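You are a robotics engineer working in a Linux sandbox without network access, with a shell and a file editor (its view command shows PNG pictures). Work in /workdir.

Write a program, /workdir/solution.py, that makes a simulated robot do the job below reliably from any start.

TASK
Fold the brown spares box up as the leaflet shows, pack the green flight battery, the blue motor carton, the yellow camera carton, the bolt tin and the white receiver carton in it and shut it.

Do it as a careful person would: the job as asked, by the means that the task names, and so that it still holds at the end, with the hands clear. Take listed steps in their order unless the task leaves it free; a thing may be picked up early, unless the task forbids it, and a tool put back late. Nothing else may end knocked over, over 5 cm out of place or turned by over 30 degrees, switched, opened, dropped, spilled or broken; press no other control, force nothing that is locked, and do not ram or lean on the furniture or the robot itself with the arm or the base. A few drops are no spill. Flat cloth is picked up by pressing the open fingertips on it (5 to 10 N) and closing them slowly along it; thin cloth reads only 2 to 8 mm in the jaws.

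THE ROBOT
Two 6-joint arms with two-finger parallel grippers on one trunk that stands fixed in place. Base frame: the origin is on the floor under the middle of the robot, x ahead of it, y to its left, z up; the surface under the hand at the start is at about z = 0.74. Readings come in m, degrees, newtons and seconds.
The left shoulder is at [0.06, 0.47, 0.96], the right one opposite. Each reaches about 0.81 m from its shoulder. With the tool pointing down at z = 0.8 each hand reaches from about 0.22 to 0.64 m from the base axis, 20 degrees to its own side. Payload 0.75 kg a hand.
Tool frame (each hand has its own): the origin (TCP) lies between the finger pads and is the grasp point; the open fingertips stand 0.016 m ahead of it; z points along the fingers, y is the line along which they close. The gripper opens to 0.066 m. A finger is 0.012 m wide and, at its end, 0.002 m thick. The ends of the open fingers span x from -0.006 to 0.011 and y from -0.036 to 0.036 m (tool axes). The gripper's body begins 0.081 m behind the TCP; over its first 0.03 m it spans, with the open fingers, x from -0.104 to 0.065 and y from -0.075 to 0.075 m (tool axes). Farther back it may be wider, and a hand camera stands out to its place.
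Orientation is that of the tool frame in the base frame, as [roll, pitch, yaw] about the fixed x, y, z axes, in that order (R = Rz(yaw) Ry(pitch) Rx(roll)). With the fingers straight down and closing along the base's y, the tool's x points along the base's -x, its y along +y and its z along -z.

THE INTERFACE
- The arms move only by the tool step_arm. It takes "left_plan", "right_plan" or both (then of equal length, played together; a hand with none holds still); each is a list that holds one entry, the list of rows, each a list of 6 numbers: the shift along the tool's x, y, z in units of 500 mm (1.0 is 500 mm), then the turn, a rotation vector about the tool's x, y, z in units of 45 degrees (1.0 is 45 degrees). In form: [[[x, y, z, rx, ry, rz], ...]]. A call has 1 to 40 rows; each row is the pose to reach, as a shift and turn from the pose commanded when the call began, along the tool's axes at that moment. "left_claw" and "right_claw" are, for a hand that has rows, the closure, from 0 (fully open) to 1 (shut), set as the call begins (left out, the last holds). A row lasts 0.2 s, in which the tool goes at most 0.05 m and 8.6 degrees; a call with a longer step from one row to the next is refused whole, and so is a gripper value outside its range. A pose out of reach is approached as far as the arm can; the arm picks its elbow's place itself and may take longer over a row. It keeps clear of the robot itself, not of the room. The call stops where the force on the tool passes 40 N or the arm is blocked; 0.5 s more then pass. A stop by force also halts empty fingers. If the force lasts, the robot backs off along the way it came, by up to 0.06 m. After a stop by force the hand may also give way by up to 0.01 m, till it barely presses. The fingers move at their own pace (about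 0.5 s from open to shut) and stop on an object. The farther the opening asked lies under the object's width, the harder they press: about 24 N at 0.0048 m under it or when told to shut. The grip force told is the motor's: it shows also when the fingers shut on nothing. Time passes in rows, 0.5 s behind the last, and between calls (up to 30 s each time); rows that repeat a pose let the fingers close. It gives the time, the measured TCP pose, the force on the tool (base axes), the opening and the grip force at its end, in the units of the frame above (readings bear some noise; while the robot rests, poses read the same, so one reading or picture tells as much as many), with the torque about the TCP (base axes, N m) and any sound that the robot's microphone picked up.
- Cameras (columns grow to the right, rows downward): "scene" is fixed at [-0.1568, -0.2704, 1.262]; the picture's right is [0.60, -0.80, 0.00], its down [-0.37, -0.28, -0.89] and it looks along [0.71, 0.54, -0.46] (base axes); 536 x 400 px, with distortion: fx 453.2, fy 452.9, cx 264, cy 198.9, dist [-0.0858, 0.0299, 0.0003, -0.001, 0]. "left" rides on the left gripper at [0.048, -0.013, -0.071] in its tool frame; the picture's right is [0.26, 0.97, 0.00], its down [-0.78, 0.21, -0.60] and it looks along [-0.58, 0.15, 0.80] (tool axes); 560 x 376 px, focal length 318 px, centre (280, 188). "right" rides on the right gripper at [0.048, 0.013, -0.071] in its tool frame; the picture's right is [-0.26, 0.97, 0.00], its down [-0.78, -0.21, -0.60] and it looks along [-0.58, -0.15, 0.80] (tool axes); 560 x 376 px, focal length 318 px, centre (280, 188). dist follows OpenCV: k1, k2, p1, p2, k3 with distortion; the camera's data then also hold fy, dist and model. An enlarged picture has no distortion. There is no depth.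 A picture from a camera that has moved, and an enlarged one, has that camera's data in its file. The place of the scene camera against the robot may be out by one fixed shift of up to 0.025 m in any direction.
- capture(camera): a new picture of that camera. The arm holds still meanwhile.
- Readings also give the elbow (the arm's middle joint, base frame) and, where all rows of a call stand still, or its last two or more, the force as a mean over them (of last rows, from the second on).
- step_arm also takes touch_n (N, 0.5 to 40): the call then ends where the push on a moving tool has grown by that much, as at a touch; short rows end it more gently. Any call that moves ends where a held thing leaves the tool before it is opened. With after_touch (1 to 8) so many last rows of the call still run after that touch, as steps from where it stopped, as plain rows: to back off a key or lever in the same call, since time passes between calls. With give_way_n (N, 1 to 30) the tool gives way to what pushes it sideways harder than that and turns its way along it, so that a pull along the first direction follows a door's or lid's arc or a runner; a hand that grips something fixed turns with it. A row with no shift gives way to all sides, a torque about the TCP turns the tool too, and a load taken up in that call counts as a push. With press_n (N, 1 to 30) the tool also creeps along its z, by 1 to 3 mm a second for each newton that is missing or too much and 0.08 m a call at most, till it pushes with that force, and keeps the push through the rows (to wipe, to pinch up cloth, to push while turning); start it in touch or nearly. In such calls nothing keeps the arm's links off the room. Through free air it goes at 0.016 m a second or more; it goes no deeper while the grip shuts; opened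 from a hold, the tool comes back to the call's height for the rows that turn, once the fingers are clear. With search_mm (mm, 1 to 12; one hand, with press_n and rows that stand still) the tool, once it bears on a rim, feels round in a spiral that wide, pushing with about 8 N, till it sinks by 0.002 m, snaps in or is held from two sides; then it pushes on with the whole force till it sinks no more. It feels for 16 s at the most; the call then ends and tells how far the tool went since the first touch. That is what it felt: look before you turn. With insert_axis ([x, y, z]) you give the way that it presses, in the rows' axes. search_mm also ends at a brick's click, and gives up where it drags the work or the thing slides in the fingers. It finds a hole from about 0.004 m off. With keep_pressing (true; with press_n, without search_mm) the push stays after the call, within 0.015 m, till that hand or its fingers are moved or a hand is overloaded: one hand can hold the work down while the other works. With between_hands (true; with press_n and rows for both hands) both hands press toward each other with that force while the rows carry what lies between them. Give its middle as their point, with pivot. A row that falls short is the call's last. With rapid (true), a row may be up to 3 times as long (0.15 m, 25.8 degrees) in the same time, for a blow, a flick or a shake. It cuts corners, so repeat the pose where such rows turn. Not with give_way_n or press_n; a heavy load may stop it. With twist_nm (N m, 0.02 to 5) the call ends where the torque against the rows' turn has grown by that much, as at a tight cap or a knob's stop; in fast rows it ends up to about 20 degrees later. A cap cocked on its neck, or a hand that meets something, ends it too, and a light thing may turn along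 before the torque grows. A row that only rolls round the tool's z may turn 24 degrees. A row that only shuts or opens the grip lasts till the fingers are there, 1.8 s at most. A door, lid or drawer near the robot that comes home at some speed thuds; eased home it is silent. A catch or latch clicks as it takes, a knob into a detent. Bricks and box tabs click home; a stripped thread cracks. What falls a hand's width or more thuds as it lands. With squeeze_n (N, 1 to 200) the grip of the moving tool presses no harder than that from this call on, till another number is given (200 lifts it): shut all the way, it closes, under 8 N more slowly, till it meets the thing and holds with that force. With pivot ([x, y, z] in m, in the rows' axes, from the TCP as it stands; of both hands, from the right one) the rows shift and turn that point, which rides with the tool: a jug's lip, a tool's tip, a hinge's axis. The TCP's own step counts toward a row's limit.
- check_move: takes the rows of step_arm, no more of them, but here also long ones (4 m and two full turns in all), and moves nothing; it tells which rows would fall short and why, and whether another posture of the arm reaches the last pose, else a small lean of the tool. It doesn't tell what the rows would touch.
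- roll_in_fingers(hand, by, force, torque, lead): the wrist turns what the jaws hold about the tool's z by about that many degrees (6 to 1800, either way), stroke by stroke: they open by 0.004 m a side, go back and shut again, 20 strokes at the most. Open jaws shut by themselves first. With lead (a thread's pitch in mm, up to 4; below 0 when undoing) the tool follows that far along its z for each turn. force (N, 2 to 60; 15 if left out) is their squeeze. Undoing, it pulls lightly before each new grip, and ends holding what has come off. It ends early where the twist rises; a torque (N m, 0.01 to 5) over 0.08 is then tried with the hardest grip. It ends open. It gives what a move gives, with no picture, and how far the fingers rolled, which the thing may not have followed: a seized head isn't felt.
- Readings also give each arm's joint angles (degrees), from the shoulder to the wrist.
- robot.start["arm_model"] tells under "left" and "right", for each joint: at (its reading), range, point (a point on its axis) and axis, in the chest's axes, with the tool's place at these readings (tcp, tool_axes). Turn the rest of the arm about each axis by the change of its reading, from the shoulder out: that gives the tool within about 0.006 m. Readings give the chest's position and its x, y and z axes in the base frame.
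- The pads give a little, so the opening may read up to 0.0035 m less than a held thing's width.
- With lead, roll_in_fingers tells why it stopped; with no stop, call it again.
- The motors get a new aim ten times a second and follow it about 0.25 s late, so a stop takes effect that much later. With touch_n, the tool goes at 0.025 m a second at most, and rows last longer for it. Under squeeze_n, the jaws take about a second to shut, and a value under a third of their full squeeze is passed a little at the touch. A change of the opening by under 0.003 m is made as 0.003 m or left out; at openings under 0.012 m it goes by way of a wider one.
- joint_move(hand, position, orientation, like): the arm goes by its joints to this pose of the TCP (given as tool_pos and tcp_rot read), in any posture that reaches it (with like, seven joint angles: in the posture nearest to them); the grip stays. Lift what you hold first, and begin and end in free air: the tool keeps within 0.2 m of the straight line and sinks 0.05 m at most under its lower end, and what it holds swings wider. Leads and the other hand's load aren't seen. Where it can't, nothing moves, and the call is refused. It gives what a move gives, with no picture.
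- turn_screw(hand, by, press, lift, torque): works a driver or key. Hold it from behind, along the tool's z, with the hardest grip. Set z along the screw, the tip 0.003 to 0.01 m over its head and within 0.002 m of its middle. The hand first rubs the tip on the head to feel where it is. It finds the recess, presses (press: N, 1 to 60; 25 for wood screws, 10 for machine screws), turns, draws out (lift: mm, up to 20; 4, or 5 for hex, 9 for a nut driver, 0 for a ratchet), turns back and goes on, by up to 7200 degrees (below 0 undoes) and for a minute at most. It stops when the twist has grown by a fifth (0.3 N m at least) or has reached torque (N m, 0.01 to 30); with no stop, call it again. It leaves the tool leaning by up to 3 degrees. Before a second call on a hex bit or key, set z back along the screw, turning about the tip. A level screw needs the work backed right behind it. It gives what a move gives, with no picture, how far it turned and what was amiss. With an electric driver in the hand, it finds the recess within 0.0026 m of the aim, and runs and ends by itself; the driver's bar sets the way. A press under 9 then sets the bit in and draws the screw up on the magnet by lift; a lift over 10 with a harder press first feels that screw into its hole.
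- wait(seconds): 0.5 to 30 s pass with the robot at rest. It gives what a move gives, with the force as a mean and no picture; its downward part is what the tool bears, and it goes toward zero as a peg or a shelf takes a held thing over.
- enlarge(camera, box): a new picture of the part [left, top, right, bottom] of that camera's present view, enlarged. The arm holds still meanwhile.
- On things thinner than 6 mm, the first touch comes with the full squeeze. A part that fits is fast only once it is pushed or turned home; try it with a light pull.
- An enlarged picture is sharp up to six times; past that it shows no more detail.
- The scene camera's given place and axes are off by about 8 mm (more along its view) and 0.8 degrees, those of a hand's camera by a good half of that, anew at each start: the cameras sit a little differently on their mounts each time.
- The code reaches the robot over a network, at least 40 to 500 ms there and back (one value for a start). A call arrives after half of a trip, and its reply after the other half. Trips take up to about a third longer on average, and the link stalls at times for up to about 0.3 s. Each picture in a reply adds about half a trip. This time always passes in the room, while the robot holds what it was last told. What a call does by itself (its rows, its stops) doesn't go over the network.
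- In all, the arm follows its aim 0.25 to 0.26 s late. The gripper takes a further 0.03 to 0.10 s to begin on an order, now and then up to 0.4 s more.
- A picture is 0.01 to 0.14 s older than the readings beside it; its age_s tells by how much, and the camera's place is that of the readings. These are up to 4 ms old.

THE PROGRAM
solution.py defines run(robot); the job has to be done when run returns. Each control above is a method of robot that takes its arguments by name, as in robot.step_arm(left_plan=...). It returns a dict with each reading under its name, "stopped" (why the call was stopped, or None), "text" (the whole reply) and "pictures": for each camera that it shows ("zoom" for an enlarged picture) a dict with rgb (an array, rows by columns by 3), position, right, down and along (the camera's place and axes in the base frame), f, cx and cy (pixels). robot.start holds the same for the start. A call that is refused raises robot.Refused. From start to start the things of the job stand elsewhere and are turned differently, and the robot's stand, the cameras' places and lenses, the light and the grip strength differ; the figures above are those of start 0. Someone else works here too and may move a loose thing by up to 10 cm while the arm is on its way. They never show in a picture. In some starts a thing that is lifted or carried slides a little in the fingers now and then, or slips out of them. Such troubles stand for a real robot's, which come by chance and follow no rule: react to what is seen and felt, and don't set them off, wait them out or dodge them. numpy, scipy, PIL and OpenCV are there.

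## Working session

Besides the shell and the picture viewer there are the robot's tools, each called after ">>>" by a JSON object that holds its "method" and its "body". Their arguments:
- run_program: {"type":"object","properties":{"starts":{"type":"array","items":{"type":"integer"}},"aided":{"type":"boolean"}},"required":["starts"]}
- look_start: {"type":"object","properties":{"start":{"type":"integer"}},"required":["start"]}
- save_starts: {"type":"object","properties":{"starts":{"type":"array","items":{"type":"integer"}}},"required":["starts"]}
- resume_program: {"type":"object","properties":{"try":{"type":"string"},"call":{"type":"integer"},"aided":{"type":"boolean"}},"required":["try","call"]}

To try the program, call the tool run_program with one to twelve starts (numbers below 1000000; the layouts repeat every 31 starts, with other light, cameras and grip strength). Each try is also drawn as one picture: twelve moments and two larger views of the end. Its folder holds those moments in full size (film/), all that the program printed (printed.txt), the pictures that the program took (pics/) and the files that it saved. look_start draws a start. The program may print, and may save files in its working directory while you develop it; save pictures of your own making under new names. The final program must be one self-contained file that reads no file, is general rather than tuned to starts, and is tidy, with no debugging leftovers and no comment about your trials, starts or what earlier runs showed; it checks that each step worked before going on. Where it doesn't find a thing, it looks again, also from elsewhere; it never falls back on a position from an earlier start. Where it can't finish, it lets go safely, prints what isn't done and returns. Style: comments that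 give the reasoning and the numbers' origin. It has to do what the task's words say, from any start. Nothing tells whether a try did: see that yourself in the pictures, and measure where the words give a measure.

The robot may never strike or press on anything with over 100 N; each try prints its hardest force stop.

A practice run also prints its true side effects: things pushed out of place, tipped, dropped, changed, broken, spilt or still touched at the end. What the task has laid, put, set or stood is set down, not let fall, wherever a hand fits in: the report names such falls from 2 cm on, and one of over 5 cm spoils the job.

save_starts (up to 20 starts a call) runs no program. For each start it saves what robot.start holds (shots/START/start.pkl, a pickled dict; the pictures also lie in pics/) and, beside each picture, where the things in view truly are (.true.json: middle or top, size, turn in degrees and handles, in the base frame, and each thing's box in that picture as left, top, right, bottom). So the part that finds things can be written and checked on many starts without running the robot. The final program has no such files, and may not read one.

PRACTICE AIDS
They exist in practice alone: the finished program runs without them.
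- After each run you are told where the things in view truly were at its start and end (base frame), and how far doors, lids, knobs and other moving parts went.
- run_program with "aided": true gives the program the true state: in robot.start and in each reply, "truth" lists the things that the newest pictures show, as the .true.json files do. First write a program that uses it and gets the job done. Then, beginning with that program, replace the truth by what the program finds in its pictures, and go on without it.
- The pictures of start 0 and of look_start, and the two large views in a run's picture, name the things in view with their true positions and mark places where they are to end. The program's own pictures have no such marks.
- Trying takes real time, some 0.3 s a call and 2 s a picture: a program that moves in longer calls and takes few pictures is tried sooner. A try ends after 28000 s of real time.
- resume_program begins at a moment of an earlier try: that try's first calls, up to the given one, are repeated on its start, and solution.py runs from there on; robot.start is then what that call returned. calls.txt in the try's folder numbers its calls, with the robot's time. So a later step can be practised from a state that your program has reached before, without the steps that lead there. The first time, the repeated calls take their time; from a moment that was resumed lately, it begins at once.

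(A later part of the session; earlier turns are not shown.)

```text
truly, parts that move: brown spares box right back ear turns from 90 (shut) to 0 (open) degrees: 0 at the start, -20.7 to 163.7 on the way, 89.6 at the end; brown spares box right lid wing turns from 90 (shut) to 0 (open) degrees: 0 at the start, -0.1 to 165.2 on the way, 87.9 at the end; brown spares box back wall turns from 90 (shut) to 0 (open) degrees: -0 at the start, -0.5 to 90.5 on the way, 87.5 at the end; brown spares box lid turns from 90 (shut) to 0 (open) degrees: 0 at the start, -1.2 to 92.5 on the way, 92.5 at the end; brown spares box right side turns from 90 (shut) to 0 (open) degrees: 0 at the start, -0.1 to 146.5 on the way, 89.3 at the end; brown spares box lid flap turns from 90 (shut) to 0 (open) degrees: 0 at the start, -0.1 to 124.8 on the way, 87.2 at the end; brown spares box left lid wing turns from 90 (shut) to 0 (open) degrees: 0 at the start, -0.1 to 163.6 on the way, 87.8 at the end; brown spares box left back ear turns from 90 (shut) to 0 (open) degrees: 0 at the start, -24.1 to 165 on the way, 89.6 at the end
pack the green flight battery: it is no longer where it was
The box is folded, packed and shut.

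start 80: the program ran to its end; ended at 1669 s after 908 calls; force stops 0; side effects: none; picture: runs/100_start80/film.png
truly, at the start (base frame, m): brown spares box middle [0.388, 0.255, 0.741], turned 165.0 degrees; green flight battery middle [0.474, -0.177, 0.76], turned -78.0 degrees; brown spares box inside top [0.387, 0.254, 0.743], turned 165.0 degrees; blue motor carton middle [0.344, -0.187, 0.759], turned -77.0 degrees; yellow camera carton middle [0.417, -0.225, 0.759], turned -86.0 degrees; bolt tin middle [0.543, -0.213, 0.756], turned -81.0 degrees; white receiver carton middle [0.576, -0.143, 0.756], turned -87.0 degrees; video goggles middle [0.414, -0.39, 0.766], turned -90.0 degrees; purple antenna middle [0.539, -0.36, 0.773], turned -90.0 degrees; picking board middle [0.462, -0.192, 0.743], turned -81.0 degrees; purple antenna middle [0.539, -0.42, 0.773], turned -90.0 degrees; antenna holder middle [0.539, -0.39, 0.749], turned -90.0 degrees; brown spares box right lid wing middle [0.221, 0.058, 0.741], turned to 0.0 degrees (shut 90.0, open 0.0); brown spares box lid middle [0.33, 0.033, 0.741], turned to -0.0 degrees (shut 90.0, open 0.0); brown spares box right back ear middle [0.24, 0.173, 0.741], turned to 0.0 degrees (shut 90.0, open 0.0); brown spares box back wall middle [0.358, 0.142, 0.741], turned to -0.0 degrees (shut 90.0, open 0.0)
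truly, at the end (base frame, m): brown spares box wall top middle [0.43, 0.484, 0.793], turned to 82.7 degrees (shut 90.0, open 0.0); brown spares box lid middle [0.423, 0.388, 0.793], turned to 91.9 degrees (shut 90.0, open 0.0); brown spares box inner wall middle [0.43, 0.48, 0.768], turned to 96.5 degrees (shut 90.0, open 0.0); purple antenna middle [0.539, -0.42, 0.773], turned -90.0 degrees; brown spares box front wall middle [0.431, 0.487, 0.767], turned to 89.5 degrees (shut 90.0, open 0.0); purple antenna middle [0.539, -0.36, 0.773], turned -90.0 degrees; brown spares box left side middle [0.521, 0.388, 0.767], turned to 89.2 degrees (shut 90.0, open 0.0); brown spares box right lid wing middle [0.331, 0.399, 0.773], turned to 87.8 degrees (shut 90.0, open 0.0); video goggles middle [0.414, -0.39, 0.766], turned -90.0 degrees; brown spares box right side middle [0.327, 0.402, 0.767], turned to 89.2 degrees (shut 90.0, open 0.0); brown spares box back wall middle [0.417, 0.303, 0.767], turned to 87.8 degrees (shut 90.0, open 0.0); antenna holder middle [0.539, -0.39, 0.749], turned -90.0 degrees; black tray middle [0.439, -0.618, 0.757], turned -90.0 degrees; folded orange t-shirt middle [0.444, 0.682, 0.771], turned -89.0 degrees
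truly, parts that move: brown spares box right lid wing turns from 90 (shut) to 0 (open) degrees: 0 at the start, -0.1 to 165 on the way, 87.8 at the end; brown spares box lid turns from 90 (shut) to 0 (open) degrees: -0 at the start, -2.5 to 91.9 on the way, 91.9 at the end; brown spares box right back ear turns from 90 (shut) to 0 (open) degrees: 0 at the start, -22.6 to 163.2 on the way, 90 at the end; brown spares box back wall turns from 90 (shut) to 0 (open) degrees: -0 at the start, -0.2 to 90.5 on the way, 87.8 at the end; brown spares box lid flap turns from 90 (shut) to 0 (open) degrees: 0 at the start, -0.1 to 125 on the way, 87.8 at the end; brown spares box inner wall turns from 90 (shut) to 0 (open) degrees: -0 at the start, -0 to 109.3 on the way, 96.5 at the end; brown spares box wall top turns from 90 (shut) to 0 (open) degrees: -0 at the start, -0.1 to 114.5 on the way, 82.7 at the end; brown spares box front wall turns from 90 (shut) to 0 (open) degrees: -0 at the start, -0.2 to 92.1 on the way, 89.5 at the end
The box is folded, packed and shut.

start 84: the program ran to its end; ended at 1868 s after 930 calls; force stops 1, the hardest at 40 N; side effects: none; picture: runs/100_start84/film.png
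truly, at the start (base frame, m): brown spares box middle [0.469, 0.218, 0.741], turned -175.0 degrees; green flight battery middle [0.491, -0.273, 0.76], turned -80.0 degrees; brown spares box inside top [0.469, 0.216, 0.743], turned -175.0 degrees; blue motor carton middle [0.36, -0.277, 0.759], turned -79.0 degrees; yellow camera carton middle [0.432, -0.319, 0.759], turned -88.0 degrees; bolt tin middle [0.558, -0.312, 0.756], turned -83.0 degrees; white receiver carton middle [0.594, -0.243, 0.756], turned -89.0 degrees; picking board middle [0.478, -0.287, 0.743], turned -83.0 degrees; brown spares box right back ear middle [0.357, 0.092, 0.741], turned to 0.0 degrees (shut 90.0, open 0.0); brown spares box right side middle [0.347, 0.208, 0.741], turned to 0.0 degrees (shut 90.0, open 0.0); video goggles middle [0.414, -0.49, 0.766], turned -90.0 degrees; purple antenna middle [0.539, -0.46, 0.773], turned -90.0 degrees; brown spares box right lid wing middle [0.376, -0.023, 0.741], turned to 0.0 degrees (shut 90.0, open 0.0); brown spares box back wall middle [0.478, 0.101, 0.741], turned to -0.0 degrees (shut 90.0, open 0.0); purple antenna middle [0.539, -0.52, 0.773], turned -90.0 degrees; brown spares box lid middle [0.487, -0.011, 0.741], turned to 0.0 degrees (shut 90.0, open 0.0)
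truly, at the end (base frame, m): brown spares box wall top middle [0.416, 0.409, 0.793], turned to 82.0 degrees (shut 90.0, open 0.0); brown spares box lid middle [0.404, 0.314, 0.792], turned to 92.6 degrees (shut 90.0, open 0.0); purple antenna middle [0.539, -0.46, 0.773], turned -90.0 degrees; brown spares box inner wall middle [0.415, 0.405, 0.768], turned to 97.1 degrees (shut 90.0, open 0.0); brown spares box front wall middle [0.416, 0.412, 0.767], turned to 89.5 degrees (shut 90.0, open 0.0); purple antenna middle [0.539, -0.52, 0.773], turned -90.0 degrees; video goggles middle [0.414, -0.49, 0.766], turned -90.0 degrees; brown spares box left side middle [0.501, 0.309, 0.767], turned to 89.3 degrees (shut 90.0, open 0.0); folded orange t-shirt middle [0.444, 0.583, 0.771], turned -89.0 degrees; brown spares box right lid wing middle [0.313, 0.328, 0.772], turned to 87.9 degrees (shut 90.0, open 0.0); antenna holder middle [0.539, -0.49, 0.749], turned -90.0 degrees; brown spares box right side middle [0.309, 0.332, 0.767], turned to 89.3 degrees (shut 90.0, open 0.0); folded orange t-shirt middle [0.452, 0.587, 0.75], turned -91.0 degrees; picking board middle [0.478, -0.287, 0.743], turned -83.0 degrees; brown spares box back wall middle [0.394, 0.229, 0.767], turned to 87.5 degrees (shut 90.0, open 0.0)
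truly, parts that move: brown spares box right back ear turns from 90 (shut) to 0 (open) degrees: 0 at the start, -13.7 to 166.1 on the way, 89.6 at the end; brown spares box right side turns from 90 (shut) to 0 (open) degrees: 0 at the start, -0.1 to 143.6 on the way, 89.3 at the end; brown spares box right lid wing turns from 90 (shut) to 0 (open) degrees: 0 at the start, -0.1 to 165.4 on the way, 87.9 at the end; brown spares box back wall turns from 90 (shut) to 0 (open) degrees: -0 at the start, -0.2 to 90.5 on the way, 87.5 at the end; brown spares box lid turns from 90 (shut) to 0 (open) degrees: 0 at the start, -1.2 to 92.6 on the way, 92.6 at the end; brown spares box lid flap turns from 90 (shut) to 0 (open) degrees: 0 at the start, -0.1 to 121.2 on the way, 87.1 at the end; brown spares box inner wall turns from 90 (shut) to 0 (open) degrees: -0 at the start, -0 to 109.4 on the way, 97.1 at the end; brown spares box wall top turns from 90 (shut) to 0 (open) degrees: -0 at the start, -0 to 106.2 on the way, 82 at the end
fold the right side up: stopped in row 2 (left hand): the force on the tool passed its limit at 40 N (the readings are from after the stop); the commanded pose is now the measured one
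The box is folded, packed and shut.

start 90: the program ran to its end; ended at 1790 s after 904 calls; force stops 0; side effects: none; picture: runs/100_start90/film.png
truly, at the start (base frame, m): brown spares box middle [0.4, 0.272, 0.741], turned 179.0 degrees; green flight battery middle [0.465, -0.188, 0.76], turned 83.0 degrees; brown spares box inside top [0.4, 0.27, 0.743], turned 179.0 degrees; blue motor carton middle [0.591, -0.221, 0.759], turned 84.0 degrees; yellow camera carton middle [0.535, -0.161, 0.759], turned 75.0 degrees; bolt tin middle [0.412, -0.131, 0.756], turned 80.0 degrees; white receiver carton middle [0.358, -0.187, 0.756], turned 74.0 degrees; brown spares box back wall middle [0.399, 0.155, 0.741], turned to -0.0 degrees (shut 90.0, open 0.0); brown spares box right back ear middle [0.277, 0.157, 0.741], turned to 0.0 degrees (shut 90.0, open 0.0); brown spares box right side middle [0.278, 0.273, 0.741], turned to 0.0 degrees (shut 90.0, open 0.0); brown spares box lid middle [0.398, 0.043, 0.741], turned to 0.0 degrees (shut 90.0, open 0.0); brown spares box left back ear middle [0.521, 0.154, 0.741], turned to 0.0 degrees (shut 90.0, open 0.0); brown spares box lid flap middle [0.397, -0.065, 0.741], turned to 0.0 degrees (shut 90.0, open 0.0); brown spares box right lid wing middle [0.286, 0.041, 0.741], turned to 0.0 degrees (shut 90.0, open 0.0); brown spares box left side middle [0.523, 0.271, 0.741], turned to 0.0 degrees (shut 90.0, open 0.0); brown spares box left lid wing middle [0.51, 0.038, 0.741], turned to 0.0 degrees (shut 90.0, open 0.0)
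truly, at the end (base frame, m): brown spares box lid middle [0.42, 0.393, 0.792], turned to 92.9 degrees (shut 90.0, open 0.0); brown spares box wall top middle [0.425, 0.489, 0.793], turned to 82.4 degrees (shut 90.0, open 0.0); purple antenna middle [0.539, -0.42, 0.773], turned -90.0 degrees; brown spares box inner wall middle [0.424, 0.485, 0.768], turned to 96.8 degrees (shut 90.0, open 0.0); brown spares box front wall middle [0.425, 0.492, 0.767], turned to 89.5 degrees (shut 90.0, open 0.0); purple antenna middle [0.539, -0.36, 0.773], turned -90.0 degrees; brown spares box left side middle [0.517, 0.395, 0.767], turned to 89.3 degrees (shut 90.0, open 0.0); video goggles middle [0.414, -0.39, 0.766], turned -90.0 degrees; brown spares box right lid wing middle [0.327, 0.402, 0.772], turned to 88.4 degrees (shut 90.0, open 0.0); brown spares box right side middle [0.323, 0.406, 0.767], turned to 89.3 degrees (shut 90.0, open 0.0); brown spares box back wall middle [0.415, 0.308, 0.767], turned to 87.6 degrees (shut 90.0, open 0.0); antenna holder middle [0.539, -0.39, 0.749], turned -90.0 degrees; black tray middle [0.439, -0.618, 0.757], turned -90.0 degrees; folded orange t-shirt middle [0.444, 0.682, 0.771], turned -89.0 degrees
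truly, parts that move: brown spares box back wall turns from 90 (shut) to 0 (open) degrees: -0 at the start, -0.2 to 90.5 on the way, 87.6 at the end; brown spares box right back ear turns from 90 (shut) to 0 (open) degrees: 0 at the start, -22.7 to 162.1 on the way, 89.6 at the end; brown spares box right side turns from 90 (shut) to 0 (open) degrees: 0 at the start, -0.1 to 147.4 on the way, 89.3 at the end; brown spares box lid turns from 90 (shut) to 0 (open) degrees: 0 at the start, -1.2 to 92.9 on the way, 92.9 at the end; brown spares box left back ear turns from 90 (shut) to 0 (open) degrees: 0 at the start, -19.3 to 164.6 on the way, 89.6 at the end; brown spares box lid flap turns from 90 (shut) to 0 (open) degrees: 0 at the start, -0.1 to 120.3 on the way, 86.8 at the end; brown spares box right lid wing turns from 90 (shut) to 0 (open) degrees: 0 at the start, -0.1 to 166.9 on the way, 88.4 at the end; brown spares box left side turns from 90 (shut) to 0 (open) degrees: 0 at the start, -0.1 to 146.1 on the way, 89.3 at the end
pack the blue motor carton: stopped in row 5 (right hand): the held thing left the tool; the commanded pose is now the measured one
pack the blue motor carton: stopped in row 4 (left hand): the held thing left the tool; the commanded pose is now the measured one
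The box is folded, packed and shut.
```

View /workdir/runs/100_start90/film.png

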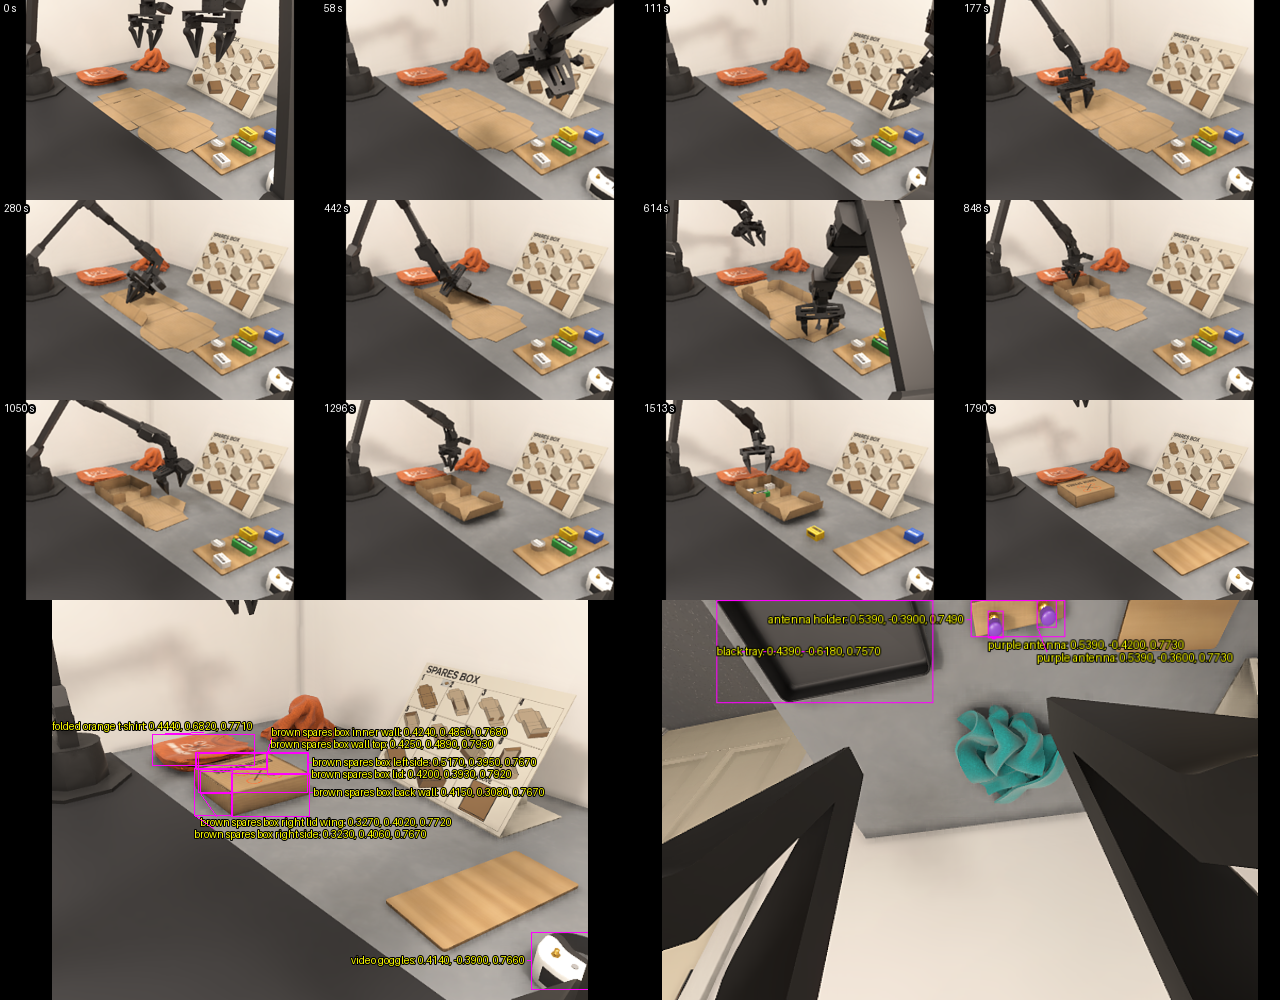

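```bash
cd /workdir && cp solution.py good_100.py; ls runs/100_start90 runs/100_start90/film; ls runs/100_start90/pics | wc -l; cat src/pack.py
```

```text
runs/100_start90:
calls.txt
film
film.png
pics
printed.txt
solution.py

runs/100_start90/film:
00_0s.png
01_58s.png
02_111s.png
03_177s.png
04_280s.png
05_442s.png
06_614s.png
07_848s.png
08_1050s.png
09_1296s.png
10_1513s.png
11_1790s.png
306
from fold import *
# ---------------------------------------------------------------- packing

# Where the goods go (mm, the box's axes): two rows that leave room for the open fingers, which
# close along y, and 12 mm or more for the wings and the flap. The two bright things lie apart, and the
# heavy ones at the back, where they hold the floor down while the back wall is raised.
SPOTS = dict(zip(GOODS, ((30, 36), (-46, 30), (-2, -35), (55, -29), (-57, -37))))
SPARE = 16 * MM  # by so much the jaws open wider than a thing


def spot_of(box, name):
    return apply(box.place, np.r_[np.array(SPOTS[name]) * MM, CARD])


def clasp(thing, foot, heading, lean):
    """The tool pose that holds the thing's upper 17 mm when it stands on 'foot'. The jaws close at
    right angles to 'heading', and the hand leans about their line, so that they stay on its faces."""
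    R = spin(2, heading)
    return tool(TIP, foot + Z * max(thing.size[2] - 17 * MM, 7 * MM), R @ spin(1, np.radians(lean)) @ -Z, R @ Y)


def comfort(bench, arm, T, width, blocks):
    """0 for a grip that leaves the joints 8 degrees and the hand 6 mm; a millimetre less counts as 3 degrees."""
    score = min(ease(arm, [shifted(T, Z * 0.06), T]) - 8, 0)
    if score > -20:
        score += 3 * min(bench.room([T, shifted(T, Z * 0.03)], blocks, min(width + SPARE, OPEN)).min() / MM - 6, 0)
    return score


def best_carry(bench, arm, name, thing, ends):
    """This arm's best way to take the thing to one of the ends (score, foot, heading of the grip):
    its score, the arm, the tool's first and last pose, and the width that it holds."""
    blocks, found = bench.blocks(arm, name, alone=True) + bench.panels(), []
    turns = range(0, 360, 30 if is_round(name, thing.size) else 90)

    def best(places, lean, width):
        poses = [(score, clasp(thing, foot, heading, lean)) for score, foot, heading in places]
        return max(((score + comfort(bench, arm, T, width, blocks), T) for score, T in poses), key=lambda way: way[0])

    for width in {side for side in thing.size[:2] if side < 54 * MM}:
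        starts = [(0, thing.place[:3, 3], heading_of(thing.place) + np.radians(turn))
                  for turn in turns if thing.size[int(turn % 180 != 90)] == width]
        for lean in range(-40, 41, 10):
            (first, start), (last, end) = best(starts, lean, width), best(ends, lean, width)
            found.append((first + last - abs(lean) / 10 - width / 0.03, arm, start, end, width))
    return max(found, key=lambda way: way[0])


def relays(bench, name):
    """Free places between the arms, where the right hand can leave a thing for the left one: on the
    bare table, or where another has stood. The best reached come first."""
    ground, radius = bench.ground, np.hypot(*bench.goods[name].size[:2]) / 2
    blocks = bench.blocks(bench.rig.left, name, alone=True) + bench.panels()
    feet = [np.array([x, y, ground.height]) for x in np.arange(0.36, 0.5, 0.03) for y in np.arange(-0.15, 0.16, 0.025)]
    feet = [foot for foot in feet if ground.at(ground.to_things, foot) > radius] + bench.vacated
    feet = [foot for foot in feet if min(block.distance(foot) for block in blocks) > radius + 0.018]
    return sorted(feet, key=lambda foot: foot[0] + 1.5 * abs(foot[1]))[:8]


def next_carry(bench, name):
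    """Only the left hand reaches into the box. Where it reaches the thing badly, the right one helps;
    it leaves the gripped width along x, so that both hands can lean toward it. To help once more
    with the same thing, it has to gain much."""
    (left, right), thing = bench.rig.arms, bench.goods[name]
    inside = [(0, spot_of(bench.box, name), heading_of(bench.box.place) + turn) for turn in (0, np.pi)]
    ways = [best_carry(bench, left, name, thing, inside)]
    if ways[0][0] < -8 and (feet := relays(bench, name)):
        onward = [best_carry(bench, left, name, Block(pose(spin(2, np.pi / 2), foot), thing.size), inside)[0] for foot in feet]
        ways.append(best_carry(bench, right, name, thing, [(score, foot, k * np.pi / 2) for score, foot in zip(onward, feet) for k in (-1, 1)]))
    score, *way = max(ways, key=lambda way: way[0] - 8 * bench.relayed.count(name) * (way[1] is right))
    if score < -45:
        raise Trouble(f"no hand finds a grip on the {name}")
    return way


def pick_up(bench, name, arm, T, width):
    """Take the thing at the pose T, if a last look shows that it is still there. That look is a poor
    one, from so near, and does not count twice in a row against the good one that went before."""
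    rig, thing = bench.rig, bench.goods[name]
    bench.travel(arm, shifted(T, Z * 0.06), OPEN)
    rig.move(arm, shifted(T, Z * 0.036), step=0.015)
    rig.settle(arm, 1.5 * MM, tries=2)
    share, place = match(without(rig.look(arm), bench.alike(name)), name, thing.size, thing.place[2, 3], thing.place[:3, 3],
                         0.02, 2 * MM, [heading_of(thing.place)])
    gone = share < 0.25 or gap(place, thing.place)[0] > 0.011
    bench.doubted = name if gone and bench.doubted != name else None
    if bench.doubted:
        raise Trouble("it is no longer where it was")
    rig.move(arm, T, step=0.007, width=min(width + SPARE, OPEN), squeeze_n=200)
    if arm.now[2, 3] > T[2, 3] + 6 * MM:
        raise Trouble("a finger has met something")
    rig.grip(arm, 0, rows=5, squeeze_n=18)
    if abs(arm.width - width + 1 * MM) > 4.5 * MM:
        raise Trouble("it is not between the jaws as planned")
    rig.move(arm, shifted(T, Z * 0.07), step=0.02, rest=0)


def put_down(bench, name, arm, T, width):
    """Set the thing down at the pose T. It may have slid lower in the jaws and then stands sooner,
    but not by as much as another thing or a wall is high."""
    rig = bench.rig
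    bench.travel(arm, shifted(T, Z * 0.085), carried=name)
    if arm.width < width - 8 * MM:
        raise Slipped("it has left the jaws")
    rig.move(arm, shifted(T, Z * 0.032), step=0.018)
    rig.settle(arm, 1.5 * MM, tries=1)
    for height in (14, 5, -1):
        rig.move(arm, shifted(T, Z * height * MM), step=0.006, loaded=True)
        left = arm.now[2, 3] - T[2, 3]
        if left > (height + 5) * MM:
            break
    if left > 17 * MM:
        rig.move(arm, shifted(T, Z * 0.085), step=0.02)
        raise Trouble("something is in its way")
    rig.grip(arm, min(width + 12 * MM, OPEN), rows=2, squeeze_n=200)
    rig.move(arm, shifted(T, Z * 0.075), step=0.02, rest=0)


def carry(bench, name):
    """Take the thing one leg on. True if it was set down in the box."""
    arm = next_carry(bench, name)[0]
    bench.make_room(arm, bench.goods[name].place[:3, 3])
    if not bench.sight(arm, [name], bench.goods[name].place[:3, 3]):
        bench.seek([name])
    arm, start, end, width = next_carry(bench, name)
    thing = bench.goods[name]
    bench.make_room(arm, np.minimum(start[:3, 3], end[:3, 3]) if arm is bench.rig.left else end[:3, 3])
    pick_up(bench, name, arm, start, width)
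    if thing.place[2, 3] > bench.ground.height and bench.ground.at(bench.ground.board, thing.place[:3, 3]):
        bench.vacated.append(thing.place[:3, 3])
    try:
        put_down(bench, name, arm, end, width)
    except Slipped:
        thing.place = pose(p=np.r_[arm.now[:2, 3], bench.ground.height])
        raise
    except Trouble:
        put_down(bench, name, arm, start, width)
        raise
    thing.place = end @ inv(start) @ thing.place
    if arm is bench.rig.right:
        bench.relayed.append(name)
    return arm is bench.rig.left


def pack(bench):
    """Put the goods in the box, the nearest first. One that has slipped and fallen in is taken up
    again and set in its place."""
    packed = set()

    def lies_well(name):
        spot = spot_of(bench.box, name)
        return bench.sight(bench.rig.left, [name], spot) and np.linalg.norm(bench.goods[name].place[:2, 3] - spot[:2]) < 0.016

    def go():
        if carry(bench, name):
            bench.track()
            if lies_well(name):
                packed.add(name)

    for name in sorted(GOODS, key=lambda name: bench.goods[name].place[0, 3]):
        bench.until(lambda: name in packed, go, f"pack the {name}", 9)
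```

```bash
cd /workdir && cat src/fold.py
```

```text
from survey import *
# ---------------------------------------------------------------- creasing

INNER, MIDDLE, OUTER = -1, 0, 1


class Stance:
    """A hand that works across a crease: the jaws close at right angles to it.

    Places are in mm from the crease: x outward, z up. 'roll' tips the hand's top inward, about
    the crease. Free choices, made for the arm's sake: which finger is the outer one ('flip'),
    a lean about the line along which the jaws close, and the place along the crease."""

    def __init__(self, arm, frame, flip=1, lean=0, along=0):
        self.arm, self.frame, self.flip, self.lean, self.along = arm, frame, flip, lean, along

    def tip(self, which, width):
        """The lowest point of that fingertip; its edge is 10 mm wide."""
        return finger(which * self.flip, width * MM) + X * 5 * MM * np.clip(-self.lean / 5, -1, 1)

    def at(self, which, x, z, roll, width):
        R = self.frame[:3, :3] @ spin(1, -np.radians(roll))
        R = tool(np.zeros(3), np.zeros(3), -R[:, 2], self.flip * R[:, 0])[:3, :3] @ spin(1, np.radians(self.lean))
        return pose(R, apply(self.frame, np.array([x, self.along, z]) * MM) - R @ self.tip(which, width))

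    def where(self, which):
        """x and z of a fingertip, as the readings have it."""
        return apply(inv(self.frame) @ self.arm.now, self.tip(which, self.arm.width / MM))[::2] / MM

    def go(self, rig, key, step=0.012, **options):
        for _ in range(2):
            try:
                return rig.move(self.arm, self.at(*key), step=step, about=self.tip(key[0], key[4]), **options)
            except Slipped:  # card that slides on a finger ends the call early
                continue

    def lag(self, key):
        """How far (mm) the fingertip has stayed above its aim."""
        return self.where(key[0])[1] - key[2]


def stance(bench, name, keys, places=(0,), most_lean=30):
    """The left hand's best stance at this crease for these poses, and how good it is."""
    options = [Stance(bench.rig.left, bench.box.crease(name), flip, lean, along) for flip in (1, -1)
               for lean in range(-most_lean, most_lean + 1, 10) for along in places]
    return bench.best(bench.rig.left, [(abs(s.lean) / 2 + abs(s.along) / 8, [s.at(*key) for key in keys], s) for s in options],
                      f"work at the {name}")


def polar(r, angle, out=0.0):
    """The point r mm up a panel that stands at this angle, 'out' mm off its outer side."""
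    a = np.radians(angle)
    return r * np.cos(a) + out * np.sin(a), r * np.sin(a) - out * np.cos(a)


def sprung(angle):
    """Where a crease comes to rest after it was bent this far (measured on this card)."""
    return 0.6 * (angle - 13)


PRESS = 17  # N on the fingertip that holds the blank down


def bear(rig, st, which, x, z, roll, width, force=PRESS):
    """Set one fingertip down at x, z and press with it. Returns where the readings have it."""
    arm, tip = st.arm, st.tip(which, width)
    arm.press, arm.drag = 0, np.zeros(3)
    path = rig.trace(arm, [st.at(which, x, z + rise, roll, width) for rise in (7, 0)], 0.005, tip)
    rig.play({arm: path}, loaded=True, rest=0)
    arm.press, arm.press_at = force, tip
    rig.play({arm: [arm.aim]}, loaded=True, rest=0)
    return st.where(which)


class Rocker:
    """A hand whose inner fingertip pins the blank beside a crease while the hand rolls about that
    tip and the jaws move. Both jaws move alike, so the hand has to go along with them."""

    def __init__(self, bench, st, back, wide, height):
        self.rig, self.st, self.arm, self.roll = bench.rig, st, st.arm, 0.0
        rig = self.rig
        bench.travel(st.arm, st.at(INNER, -back, height + 40, 0, wide), OPEN)
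        rig.move(st.arm, st.at(INNER, -back, height + 18, 0, wide), st.at(INNER, -back, height + 8, 0, wide),
                 step=0.015, width=wide * MM, squeeze_n=200)
        x, z = -back - 0.7 * (st.where(INNER)[0] + back), 0.0
        if height < 3:
            # The outer tip has to graze the table, which may end before the panel does. So both
            # tips feel the card, and the hand rolls till the outer one is the card's 3 mm lower.
            outer = bear(rig, st, OUTER, x + 0.6 * wide, 0, -4, wide, 8)[1]
            st.arm.press = 0
            st.go(rig, (OUTER, x + 0.6 * wide, 8, 0, wide), loaded=True, rest=0)
            st.go(rig, (INNER, x, 8, 0, wide), loaded=True, rest=0)
            z = bear(rig, st, INNER, x, 0, 2, wide, 8)[1]
            self.roll = np.degrees((outer - 2.9 - z) / wide)
        self.x, self.z = bear(rig, st, INNER, x, z, self.roll, wide)

    @property
    def width(self):
        return self.arm.width / MM

    def to(self, roll, width, shut=0.0, squeeze=7, pace=3.5, press=PRESS):
        """Roll while the jaws go to 'width'; they are told to shut by 'shut' mm more. Under 8 N
        they close 2.8 mm in a row, and they open faster than the arm can follow."""
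        st, arm = self.st, self.arm
        for _ in range(2):
            n = int(max(abs(roll - self.roll) / pace, (self.width - width) / 2.8)) + 1
            path = [arm.aim]
            for k in range(1, n + 1):
                w = width if width > self.width else self.width + (width - self.width) * k / n
                path.append(arm.solve(st.at(INNER, self.x, self.z, self.roll + (roll - self.roll) * k / n, w), path[-1]))
                if path[-1] is None:
                    raise Trouble(f"the {arm.side} hand cannot roll there")
            arm.press, arm.press_at = press, st.tip(INNER, width)
            # While the jaws squeeze, a pull inward moves their load from the pinning finger to the outer one.
            arm.drag = -st.frame[:3, 0] * (0.33 if shut else 0)
            try:
                self.rig.play({arm: path[1:]}, {arm: (width - shut) * MM}, loaded=True, rest=0, squeeze_n=squeeze)
                self.roll = roll
                break
            except Slipped:  # the panel's edge has begun to slide on the finger, as it has to
                x, z = st.where(OUTER) - st.where(INNER)
                self.roll = np.degrees(np.arctan2(z, x))

    def leave(self):
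        """Ease off and open in steps: a rolled hand that opens at once rams its lower fingertip into
        the table. The blank stays pinned until the panel has sprung back. A tip that has slid into
        the crease would lift the blank, unless the hand rolls upright first."""
        self.to(self.roll, min(self.width + 3, 66), squeeze=200, press=7)
        for _ in range(6):
            width = min(self.width + 8 / np.sin(np.radians(max(self.roll, 20))), 66)
            self.to(self.roll, width, squeeze=200, press=7)
            if width > 58:
                break
        self.to(15, 66, squeeze=200, pace=6, press=7)
        self.arm.press = 0
        back = self.arm.goal @ pose(p=-Z * 0.025)
        self.rig.move(self.arm, back, shifted(back, Z * 0.04), step=0.015, rest=0)


def carried(length, back, up, roll):
    """The opening at this roll if the panel's edge sticks to the outer finger 'up' mm above the tip."""
    a = np.radians(roll)
    along, across = back * np.cos(a), back * np.sin(a) + up
    return along + np.sqrt(max(length ** 2 - across ** 2, 0))


def peel(bench, st, length, back):
    """Raise a flat panel: the outer fingertip grips its 3 mm cut edge and carries it round."""
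    hand = Rocker(bench, st, back, min(back + length + 7, 66), 0)
    level = hand.roll
    hand.to(level, back + length, 8, 11)
    hand.to(level + 4, hand.width, 8, 11, pace=1)
    hand.to(20, hand.width - 1, 7, 11)
    hand.to(42, hand.width - 3.5, 5, 9, press=PRESS + 3)
    hand.leave()
    return 48


def bend(bench, st, length, angle, limit):
    """Take a low panel on: it is carried by its edge, since that slides on the finger only when
    50 degrees steeper than the hand's roll. If it gets steep enough so, the closing jaws push it
    round the crease. Returns the angle that it aimed at."""
    edge, height = polar(length, angle, 1.5)
    back = 61.5 - edge
    hand = Rocker(bench, st, back, 66, height)
    hand.to(0, back + edge - 2, 6)
    short = back + edge - hand.width
    for roll, press in ((22, PRESS), (44, PRESS + 3)):  # the steeper panel takes more of the load off the pin
        hand.to(roll, max(carried(length, back, height - 3, roll) - short, hand.width - 10), 2, press=press)
    most = 44 + np.degrees(np.arcsin(min((0.7 * back + height - 3) / length, 1)))
    if most > 86:
        most = min(limit, 128)
        width = back * np.sin(np.radians(most - 5)) / np.sin(np.radians(most - 49))
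        while hand.width > width + 2:
            before, step = hand.width, min(12, hand.width - width)
            hand.to(44, before - step)
            if hand.width > before - 0.4 * step:
                break
    hand.leave()
    return most


def take_panel(rig, T, squeeze=200):
    """The left hand goes the last bit to a panel and shuts on it."""
    rig.move(rig.left, T, step=0.015, rest=0)
    rig.grip(rig.left, 0, rows=4, squeeze_n=squeeze)
    if not 1 * MM < rig.left.width < 14 * MM:
        raise Trouble("the card is not between the jaws")


def fold_over(bench, name, length, most):
    """Take a standing panel by its faces and turn it about its crease. The hand can follow it to
    135 degrees; from there the upper fingertip presses it on."""
    rig, arm, angle = bench.rig, bench.rig.left, bench.box.angle[name]
    start, rest = max(angle, 78), sprung(most) + 3
    askew = np.radians(start - angle)

    def held(a, r=length - 11):
        return MIDDLE, *polar(r, a), a - 90, 3

    def pushed(a):
        """Askew between the jaws, the panel holds them a little open."""
        return OUTER, *polar(length - 11, a, 1.5), 45, 3 + 11 * np.sin(np.radians(a - 140))

    st = stance(bench, name, [held(start, length + 35), held(start), held(110), held(135)], (0, 25, -25))[0]
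    bench.travel(arm, st.at(*held(start, length + 35)), (24 + 2 * length * np.sin(askew)) * MM)
    take_panel(rig, st.at(*held(start, length * np.cos(askew) - 11)))
    rig.move(arm, *[st.at(*held(a)) for a in np.linspace(start, min(most, 135), 7)], step=0.014)
    if most > 137:
        # At 137 degrees the roots of a side's ears meet the floor; each degree more takes 2 N.
        # The jaws keep a light grip, or the box would slide away from under the fingertip.
        for a, force in ((144, 11), (148, 17), (152, 22), (155, 26)) if "side" in name else ((152, 5), (most, 11)):
            arm.press, arm.press_at, arm.drag = force, st.tip(OUTER, 6), -st.frame[:3, 0] * 0.15
            st.go(rig, pushed(a), 0.005, squeeze_n=11, loaded=True)
            if np.linalg.norm(arm.force) > 28:  # the robot stops at 40 N
                break
        arm.press = 0
        st.go(rig, held(135), 0.005, squeeze_n=200, loaded=True)
    rig.move(arm, *[st.at(*held(a)) for a in np.linspace(min(most, 135), rest, 5)], step=0.014)
    rig.grip(arm, 24 * MM, rows=1)
    st.go(rig, held(rest, length + 35), 0.02, rest=0)
    return most


# For each kind of panel: its length and the pin's place behind the crease for the first lift (mm), the
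# angle at which it has to rest at the least, and how far it is bent for that. The sides must stand
# upright, or their ears prop the inner wall; so must the wings, or they land on the sides. The flap
# is left short: its spring holds the lid shut.
CREASING = {"side": (51.5, 8, 77, 150), "wing": (43, 8, 85, 168), "flap": (44, 8, 57, 117), "top": (57.3, 3.5, 30, 85)}
ROCKING = [(INNER, -10, 0, 0, 66), (INNER, -10, 0, 44, 50), (INNER, -30, 0, 0, 66), (INNER, -30, 0, 44, 25), (INNER, -20, 80, 0, 66)]


def crease(bench, name):
    """Card springs back by almost half, and the jaws span little more than a panel, so the panel
    is taken up in three or four goes, with a look after each."""
    length, back, least, most = CREASING[name.split()[-1]]
    point = apply(PANELS[name].crease, -X * 0.03) / MM

    def stands():
        return bench.track(point, {name: (0, 93)})[name] >= least

    def go():
        nonlocal most
        angle = bench.box.angle[name]
        if angle > 52:
            reached = fold_over(bench, name, length, most)
            most += 5
        else:
            st = stance(bench, name, ROCKING, (0, 25, -25))[0]
            reached = peel(bench, st, length, back) if angle < 8 else bend(bench, st, length, angle, most)
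        bench.box = bench.box.bent({name: sprung(reached)})

    bench.track(point)
    bench.until(stands, go, f"fold the {name} up", 10)


# ---------------------------------------------------------------- moving the box

def berth(bench, y, extra, name):
    """A way to the best place for the box; none if it is well where it is. Near x = 0.42, with the
    lid to the right, the left arm reaches every crease. 'extra' are points (mm) where the fingers will
    need room. Where the table is crowded, the crease that comes next, 'name', goes first: the hand
    has to pin it on the table and within 0.52 m of the shoulder, also when rolled inward."""
    box, ground = bench.box, bench.ground
    skin = np.vstack(Box(np.eye(4), box.angle).slabs())[::2]
    needed = np.vstack([skin, np.pad(extra, ((0, 0), (0, 1))) * MM])
    now = np.r_[box.place[:2, 3], np.degrees(heading_of(box.place)) % 360]

    def place(p):
        return on_table(p[0], p[1], np.radians(p[2]), box.place[2, 3])

    def crowding(p, points):
        points = apply(place(p), points)
        return max(0.012 - min(ground.at(ground.to_things, points).min(), points[:, 0].min() - 0.13), 0) / MM

    def cost(p):
        work = apply(place(p) @ PANELS[name].crease, np.outer([-0.008, -0.12], X))[:, :2]
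        far = np.linalg.norm(work - bench.rig.left.chain.shoulder[:2], axis=1).max() - 0.52
        misses = np.r_[(p - [0.42, y, 178]) / [0.015, 0.07, 7], max(far, 0) / 0.02, max(ground.EDGE + 0.005 - work[0, 0], 0) / 0.005]
        return np.sum(misses ** 2) + crowding(p, needed) / 3

    goal = min((np.array([x, v, a]) for x in np.arange(0.39, 0.48, 0.01) for v in np.arange(0.1, 0.47, 0.01)
                for a in range(158, 191, 4)), key=cost)
    if cost(now) < cost(goal) + 0.8:
        return []
    t = np.linspace(0, 1, 17)[:, None]
    ways = [(np.hypot(dx, dy) * 50 + abs(goal[2] + turn - now[2]) / 30, now + t * (goal + [0, 0, turn] - now) + np.sin(np.pi * t) * [dx, dy, 0])
            for dx in np.arange(-0.12, 0.1, 0.03) for dy in np.arange(-0.09, 0.1, 0.03) for turn in (-360, 0, 360)]
    return [place(p) for p in min(ways, key=lambda way: way[0] + sum(crowding(p, skin) for p in way[1]) / 4)[1]]


def wall_grips(bench, name):
    """Grips from above on a standing wall: (cost, pose in the box's axes)."""
    frame = inv(bench.box.place) @ bench.box.crease(name)
    return [(abs(lean) / 4, Stance(bench.rig.left, frame, flip, lean).at(MIDDLE, -3.2 if name == "front wall" else 1, 16, 0, 30))
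            for flip in (1, -1) for lean in range(-40, 41, 10)]


def carry_by_wall(bench, poses):
    """Take the wall at the first pose, go through the others and let go."""
    rig, arm = bench.rig, bench.rig.left
    bench.travel(arm, shifted(poses[0], Z * 0.06), 36 * MM)
    take_panel(rig, poses[0])
    rig.move(arm, *poses[1:], step=0.014)
    rig.grip(arm, 30 * MM, rows=2)
    rig.move(arm, shifted(poses[-1], Z * 0.06), step=0.02, rest=0)


def slide(bench, wall, *needs):
    """Slide the box to its berth by a standing wall, with a new grip where the wrist runs out."""
    def go():
        way = berth(bench, *needs)
        for end in (17, 12, 8, 4):
            options = [(cost, [shifted(way[0] @ G, Z * 0.06)] + [B @ G for B in way[:end]], G) for cost, G in wall_grips(bench, wall)]
            if max(ease(bench.rig.left, poses) for _, poses, _ in options) > 0:
                break
        G = bench.best(bench.rig.left, options, f"take the {wall}", 30 * MM)[0]
        carry_by_wall(bench, [B @ G for B in way[:end]])
        bench.box = Box(way[end - 1], bench.box.angle)

    def there():
        bench.track((0, 30, 0), {wall: (60, 93)} if "side" in wall else None)
        return not berth(bench, *needs)

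    if berth(bench, *needs):
        bench.until(there, go, "slide the box within reach", 5)


def soften_back(bench):
    """A new crease resists most over its first 30 degrees, more than the goods weigh: the lid would lift the
    packed box instead. So the empty box is tipped over the back wall's crease once, with the lid on the
    table. From 50 degrees, the lid's own weight lays it flat again."""
    tipped = False

    def go():
        nonlocal tipped
        way = [shifted(bench.box.place @ PANELS["back wall"].folded(-a), Z * min(a / 4, 3) * MM) for a in (0, 12, 25, 38, 50, 38, 25, 12, 0)]
        options = [(cost, [shifted(way[0] @ G, Z * 0.06)] + [B @ G for B in way], G) for cost, G in wall_grips(bench, "front wall")]
        G = bench.best(bench.rig.left, options, "take the front wall", 30 * MM)[0]
        carry_by_wall(bench, [B @ G for B in way])
        tipped = True

    bench.until(lambda: bench.track((0, 60, 0), {"back wall": (0, 21)}) and tipped, go, "crease the back wall")


def pin(bench):
    """The right hand holds the lid down with both open fingertips, so that the blank cannot slide."""
    rig, arm = bench.rig, bench.rig.right
    if arm.pinning:
        return
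    bench.make_room(arm, apply(bench.box.place, Y * 0.29))
    options = []
    for x, y in ((0, 335), (0, 295), (0, 255), (40, 335), (-40, 335)):
        point = apply(bench.box.place, np.array([x, y, 2]) * MM)
        out = unit((point - arm.chain.shoulder) * [1, 1, 0])
        for lean in range(0, 51, 10):
            for flip in (1, -1):
                T = tool(TIP + X * 5 * MM * flip * (lean > 0), point, rot(np.cross(out, Z), lean) @ -Z, flip * np.cross(Z, out))
                options.append((lean / 5 + (335 - y + abs(x)) / 20, [shifted(T, Z * 0.06), T], T))
    T = bench.best(arm, options, "hold the lid down")[0]
    bench.travel(arm, shifted(T, Z * 0.06), OPEN)
    rig.move(arm, shifted(T, Z * 0.01), step=0.02, rest=0)
    rig.move(arm, T, step=0.005, rest=0)
    arm.press, arm.press_at, arm.drag, arm.pinning = 14, TIP, np.zeros(3), True
    rig.play({arm: [arm.aim]}, loaded=True)


def unpin(bench):
    arm = bench.rig.right
    if arm.pinning:
        arm.press, arm.pinning = 0, False
        bench.rig.move(arm, shifted(arm.goal, Z * 0.01), shifted(arm.goal, Z * 0.06), step=0.015, loaded=True)
    bench.travel(arm, PARK)


# ---------------------------------------------------------------- ears and walls

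def holding(box, name, point, toward, flip, lean):
    """The tool pose that pinches this point of a panel (mm on the flat blank), with the fingers
    pointing 'toward' along the panel and leaning in its plane."""
    along = spin(2, np.radians(lean)) @ np.r_[toward, 0.0]
    return box.frame(name) @ tool(TIP, np.r_[np.array(point) * MM, CARD / 2], along, flip * Z)


def fold_ear(bench, name):
    """Turn an ear so far that it rests square. While the sides are loose a push only bends them, so
    the jaws take a front ear. A back ear is pushed with shut fingers, which get it nearer to the side:
    it runs 18 degrees ahead of them. Left short of square, it would jam the back wall."""
    rig, arm, side = bench.rig, bench.rig.left, PANELS[name].parent
    sx, sy = np.sign(PANELS[name].crease[:2, 3])
    ahead, most, least = (0, 160, 58) if "front" in name else (18, 180, 86)

    def look():
        # Seen from the box's middle, an ear that is not in stands out against the table.
        return bench.track((sx * 80, sy * 80, 0), {side: (70, 93), name: (-18, 90)}, (-0.35 * sx, 0, 0))[name] > least

    def go():
        nonlocal least
        least -= 2  # an ear that will go no farther has to do
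        pin(bench)
        look()
        box = bench.box
        start, wall, rest = box.angle[name] - 1.8 * ahead, (box.angle[side] + 88) / 2, sprung(most) - 1.8 * ahead

        def poses(flip, lean):
            def at(ear, height=130):
                return holding(box.bent({name: ear, side: wall}), name, (sx * height, sy * 128), (-sx, 0), flip, lean)
            return ([at(start, 180)] + [at(a) for a in np.linspace(start, most - ahead, 12)]
                    + [at(a) for a in np.linspace(most - ahead, rest, 6)] + [at(rest, 180)])

        above, held, *turn, away = bench.best(arm, [(abs(a) / 3, poses(f, a), poses(f, a)) for f in (1, -1) for a in range(-30, 31, 10)],
                                              f"turn the {name}", 30 * MM)[0]
        bench.travel(arm, above, 0 if ahead else 30 * MM)
        if ahead:
            rig.move(arm, held, *turn, away, step=0.016)
        else:
            take_panel(rig, held, 10)
            rig.move(arm, *turn, step=0.016)
            rig.grip(arm, 24 * MM, rows=1, squeeze_n=200)
            rig.move(arm, away, step=0.02, rest=0)
        bench.box = box.bent({name: min(sprung(most), 86)})

    bench.until(look, go, f"turn the {name} in", 4)


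def raise_front(bench):
    """Crease the front wall and its top with the inner wall as a handle; a push would only lift the blank.
    The top has two creases 6 mm apart, and the tabs reach their slots only if the outer one has been
    bent square. So the second grip is on the strip between them, and the hand pushes along the front
    wall as it turns; both put more of the load on that crease."""
    rig, arm, box = bench.rig, bench.rig.left, bench.box
    front, top = max(box.angle["front wall"], 0), box.angle["wall top"]
    start = max(top, min(top + 22, 65 - front))

    def poses(flip, lean):
        def at(front, top, reach=146):
            return holding(box.bent({"front wall": front, "wall top": top}), "inner wall", (0, -reach), (0, 1), flip, lean)
        return ([at(front, start, 235), at(front, start, 184)],
                [shifted(at(a, max(top, front + start - a), 184), -Z * 2 * MM) for a in np.linspace(front, 68, 6)] + [at(30, top, 184)],
                [at(30, top + 3)],
                [at(a, b) for a, b, _ in dip],
                [at(5, 104), at(11, 76), at(40, 70), at(66, 62), at(92, 56), at(68, 66), at(44, 76)],
                [at(44, 76, 225)])

    dip = (44, 45, 18), (45, 72, 18), (44, 97, 16), (25, 117, 13), (6, 133, 11)  # front wall, top, newtons
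    options = [(abs(a) / 4, poses(f, a)) for f in (1, -1) for a in range(-30, 31, 10)]
    (above, held), lift, (deeper,), turn, carry, away = bench.best(arm, [(cost, sum(way, []), way) for cost, way in options],
                                                                "take the inner wall", 30 * MM)[0]
    bench.travel(arm, above, 58 * MM)
    take_panel(rig, held)
    rig.move(arm, *lift, step=0.014)
    flat = arm.width
    for more in (0, 2, 4):  # fingertips that have passed the inner crease are propped open by its kink
        rig.grip(arm, (16 if more else 44) * MM, rows=2)
        take_panel(rig, deeper @ pose(p=Z * more * MM))
        if arm.width > flat + 0.4 * MM:
            break
    for T, (a, _, force) in zip(turn, dip):
        arm.press, arm.press_at, arm.drag = force * np.sin(np.radians(a)), TIP, box.place[:3, 1] / np.tan(np.radians(a))
        rig.move(arm, T, step=0.014, loaded=True)
    arm.press = 0
    rig.move(arm, *carry, step=0.014, loaded=True)
    rig.grip(arm, 36 * MM, rows=1)
    rig.move(arm, *away, step=0.02, rest=0)
    bench.box = box.bent({"front wall": 42, "wall top": 76})


LOCKED = {"front wall": 89.5, "wall top": 85, "inner wall": 95, "left side": 89, "right side": 89,
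          "left front ear": 90, "right front ear": 90}


def roll_over(bench):
    """The open jaws push the front wall upright and sink over it like a fork, with the inner fingertip
    on the inner wall's arc. For the last 20 degrees the tabs scrape along the floor, which takes the
    jaws' whole force at the wall's very edge. True if the tabs were heard to click into their slots."""
    rig = bench.rig
    fork = [(OUTER, *key) for key in ((-1, 36, -38, 48), (0.5, 33.5, -33, 47), (0.5, 31.5, -28, 46), (1, 29.5, -25, 45.5), (1, 28, -22, 45),
                                      (1.5, 25, -16, 42), (1.5, 22, -10, 39), (1.5, 18, -4, 35), (1.5, 12, 0, 30), (1.5, 4, 3, 27))]
    start = (OUTER, 95, 36, -38, 48)
    st = stance(bench, "front wall", [start] + fork[::3], most_lean=10)[0]
    bench.travel(st.arm, shifted(st.at(*start), Z * 0.04), 48 * MM)
    st.go(rig, start, 0.015, rest=0, squeeze_n=200)
    for key in fork:
        st.go(rig, key, 0.008 if key is fork[0] else 0.004, width=key[4] * MM, loaded=True)
        for roll in (-5, 0) * 4:  # rocking lets the ears slide back to the front wall
            if st.lag(key) < 4:
                break
            st.go(rig, (*key[:3], key[3] + roll, key[4]), 0.004, loaded=True)
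    rig.text = ""
    for _ in range(4):
        for roll in (0, -6, 4):
            st.go(rig, (OUTER, 1.5, 3.5, roll, max(st.arm.width / MM - 8, 9)), 0.004, width=0, loaded=True)
        if st.arm.width < 10 * MM:
            st.go(rig, (OUTER, 3, 3.5, 0, 13), 0.004, width=13 * MM, loaded=True, rest=3)
        if "click" in rig.text:
            break
    rig.grip(st.arm, 30 * MM if "click" in rig.text else OPEN, rows=2)
    st.go(rig, (MIDDLE, -3, 90, 0, 30), 0.015)
    return "click" in rig.text


def lock_front(bench):
    """Raise the front wall and roll its inner wall over. It is locked if the tabs have clicked and
    the wall, which would spring back to about 50 degrees, stands upright by itself."""
    clicked = False

    def look():
        states = [{"front wall": 50, "wall top": 70, "inner wall": 30}, LOCKED]
        return bench.track((0, -70, 0), {"front wall": (0, 100), "wall top": (20, 110)}, or_else=() if clicked else states)["front wall"]

    def go():
        nonlocal clicked
        pin(bench)
        if bench.box.angle["front wall"] < 28:
            raise_front(bench)
            bench.track((0, -70, 0), {"front wall": (0, 100), "wall top": (30, 110)})
        clicked |= roll_over(bench)
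        bench.box = bench.box.bent(LOCKED)

    bench.until(lambda: look() > 80 and clicked, go, "lock the front wall", 5)
    bench.box = bench.box.bent(LOCKED)
```

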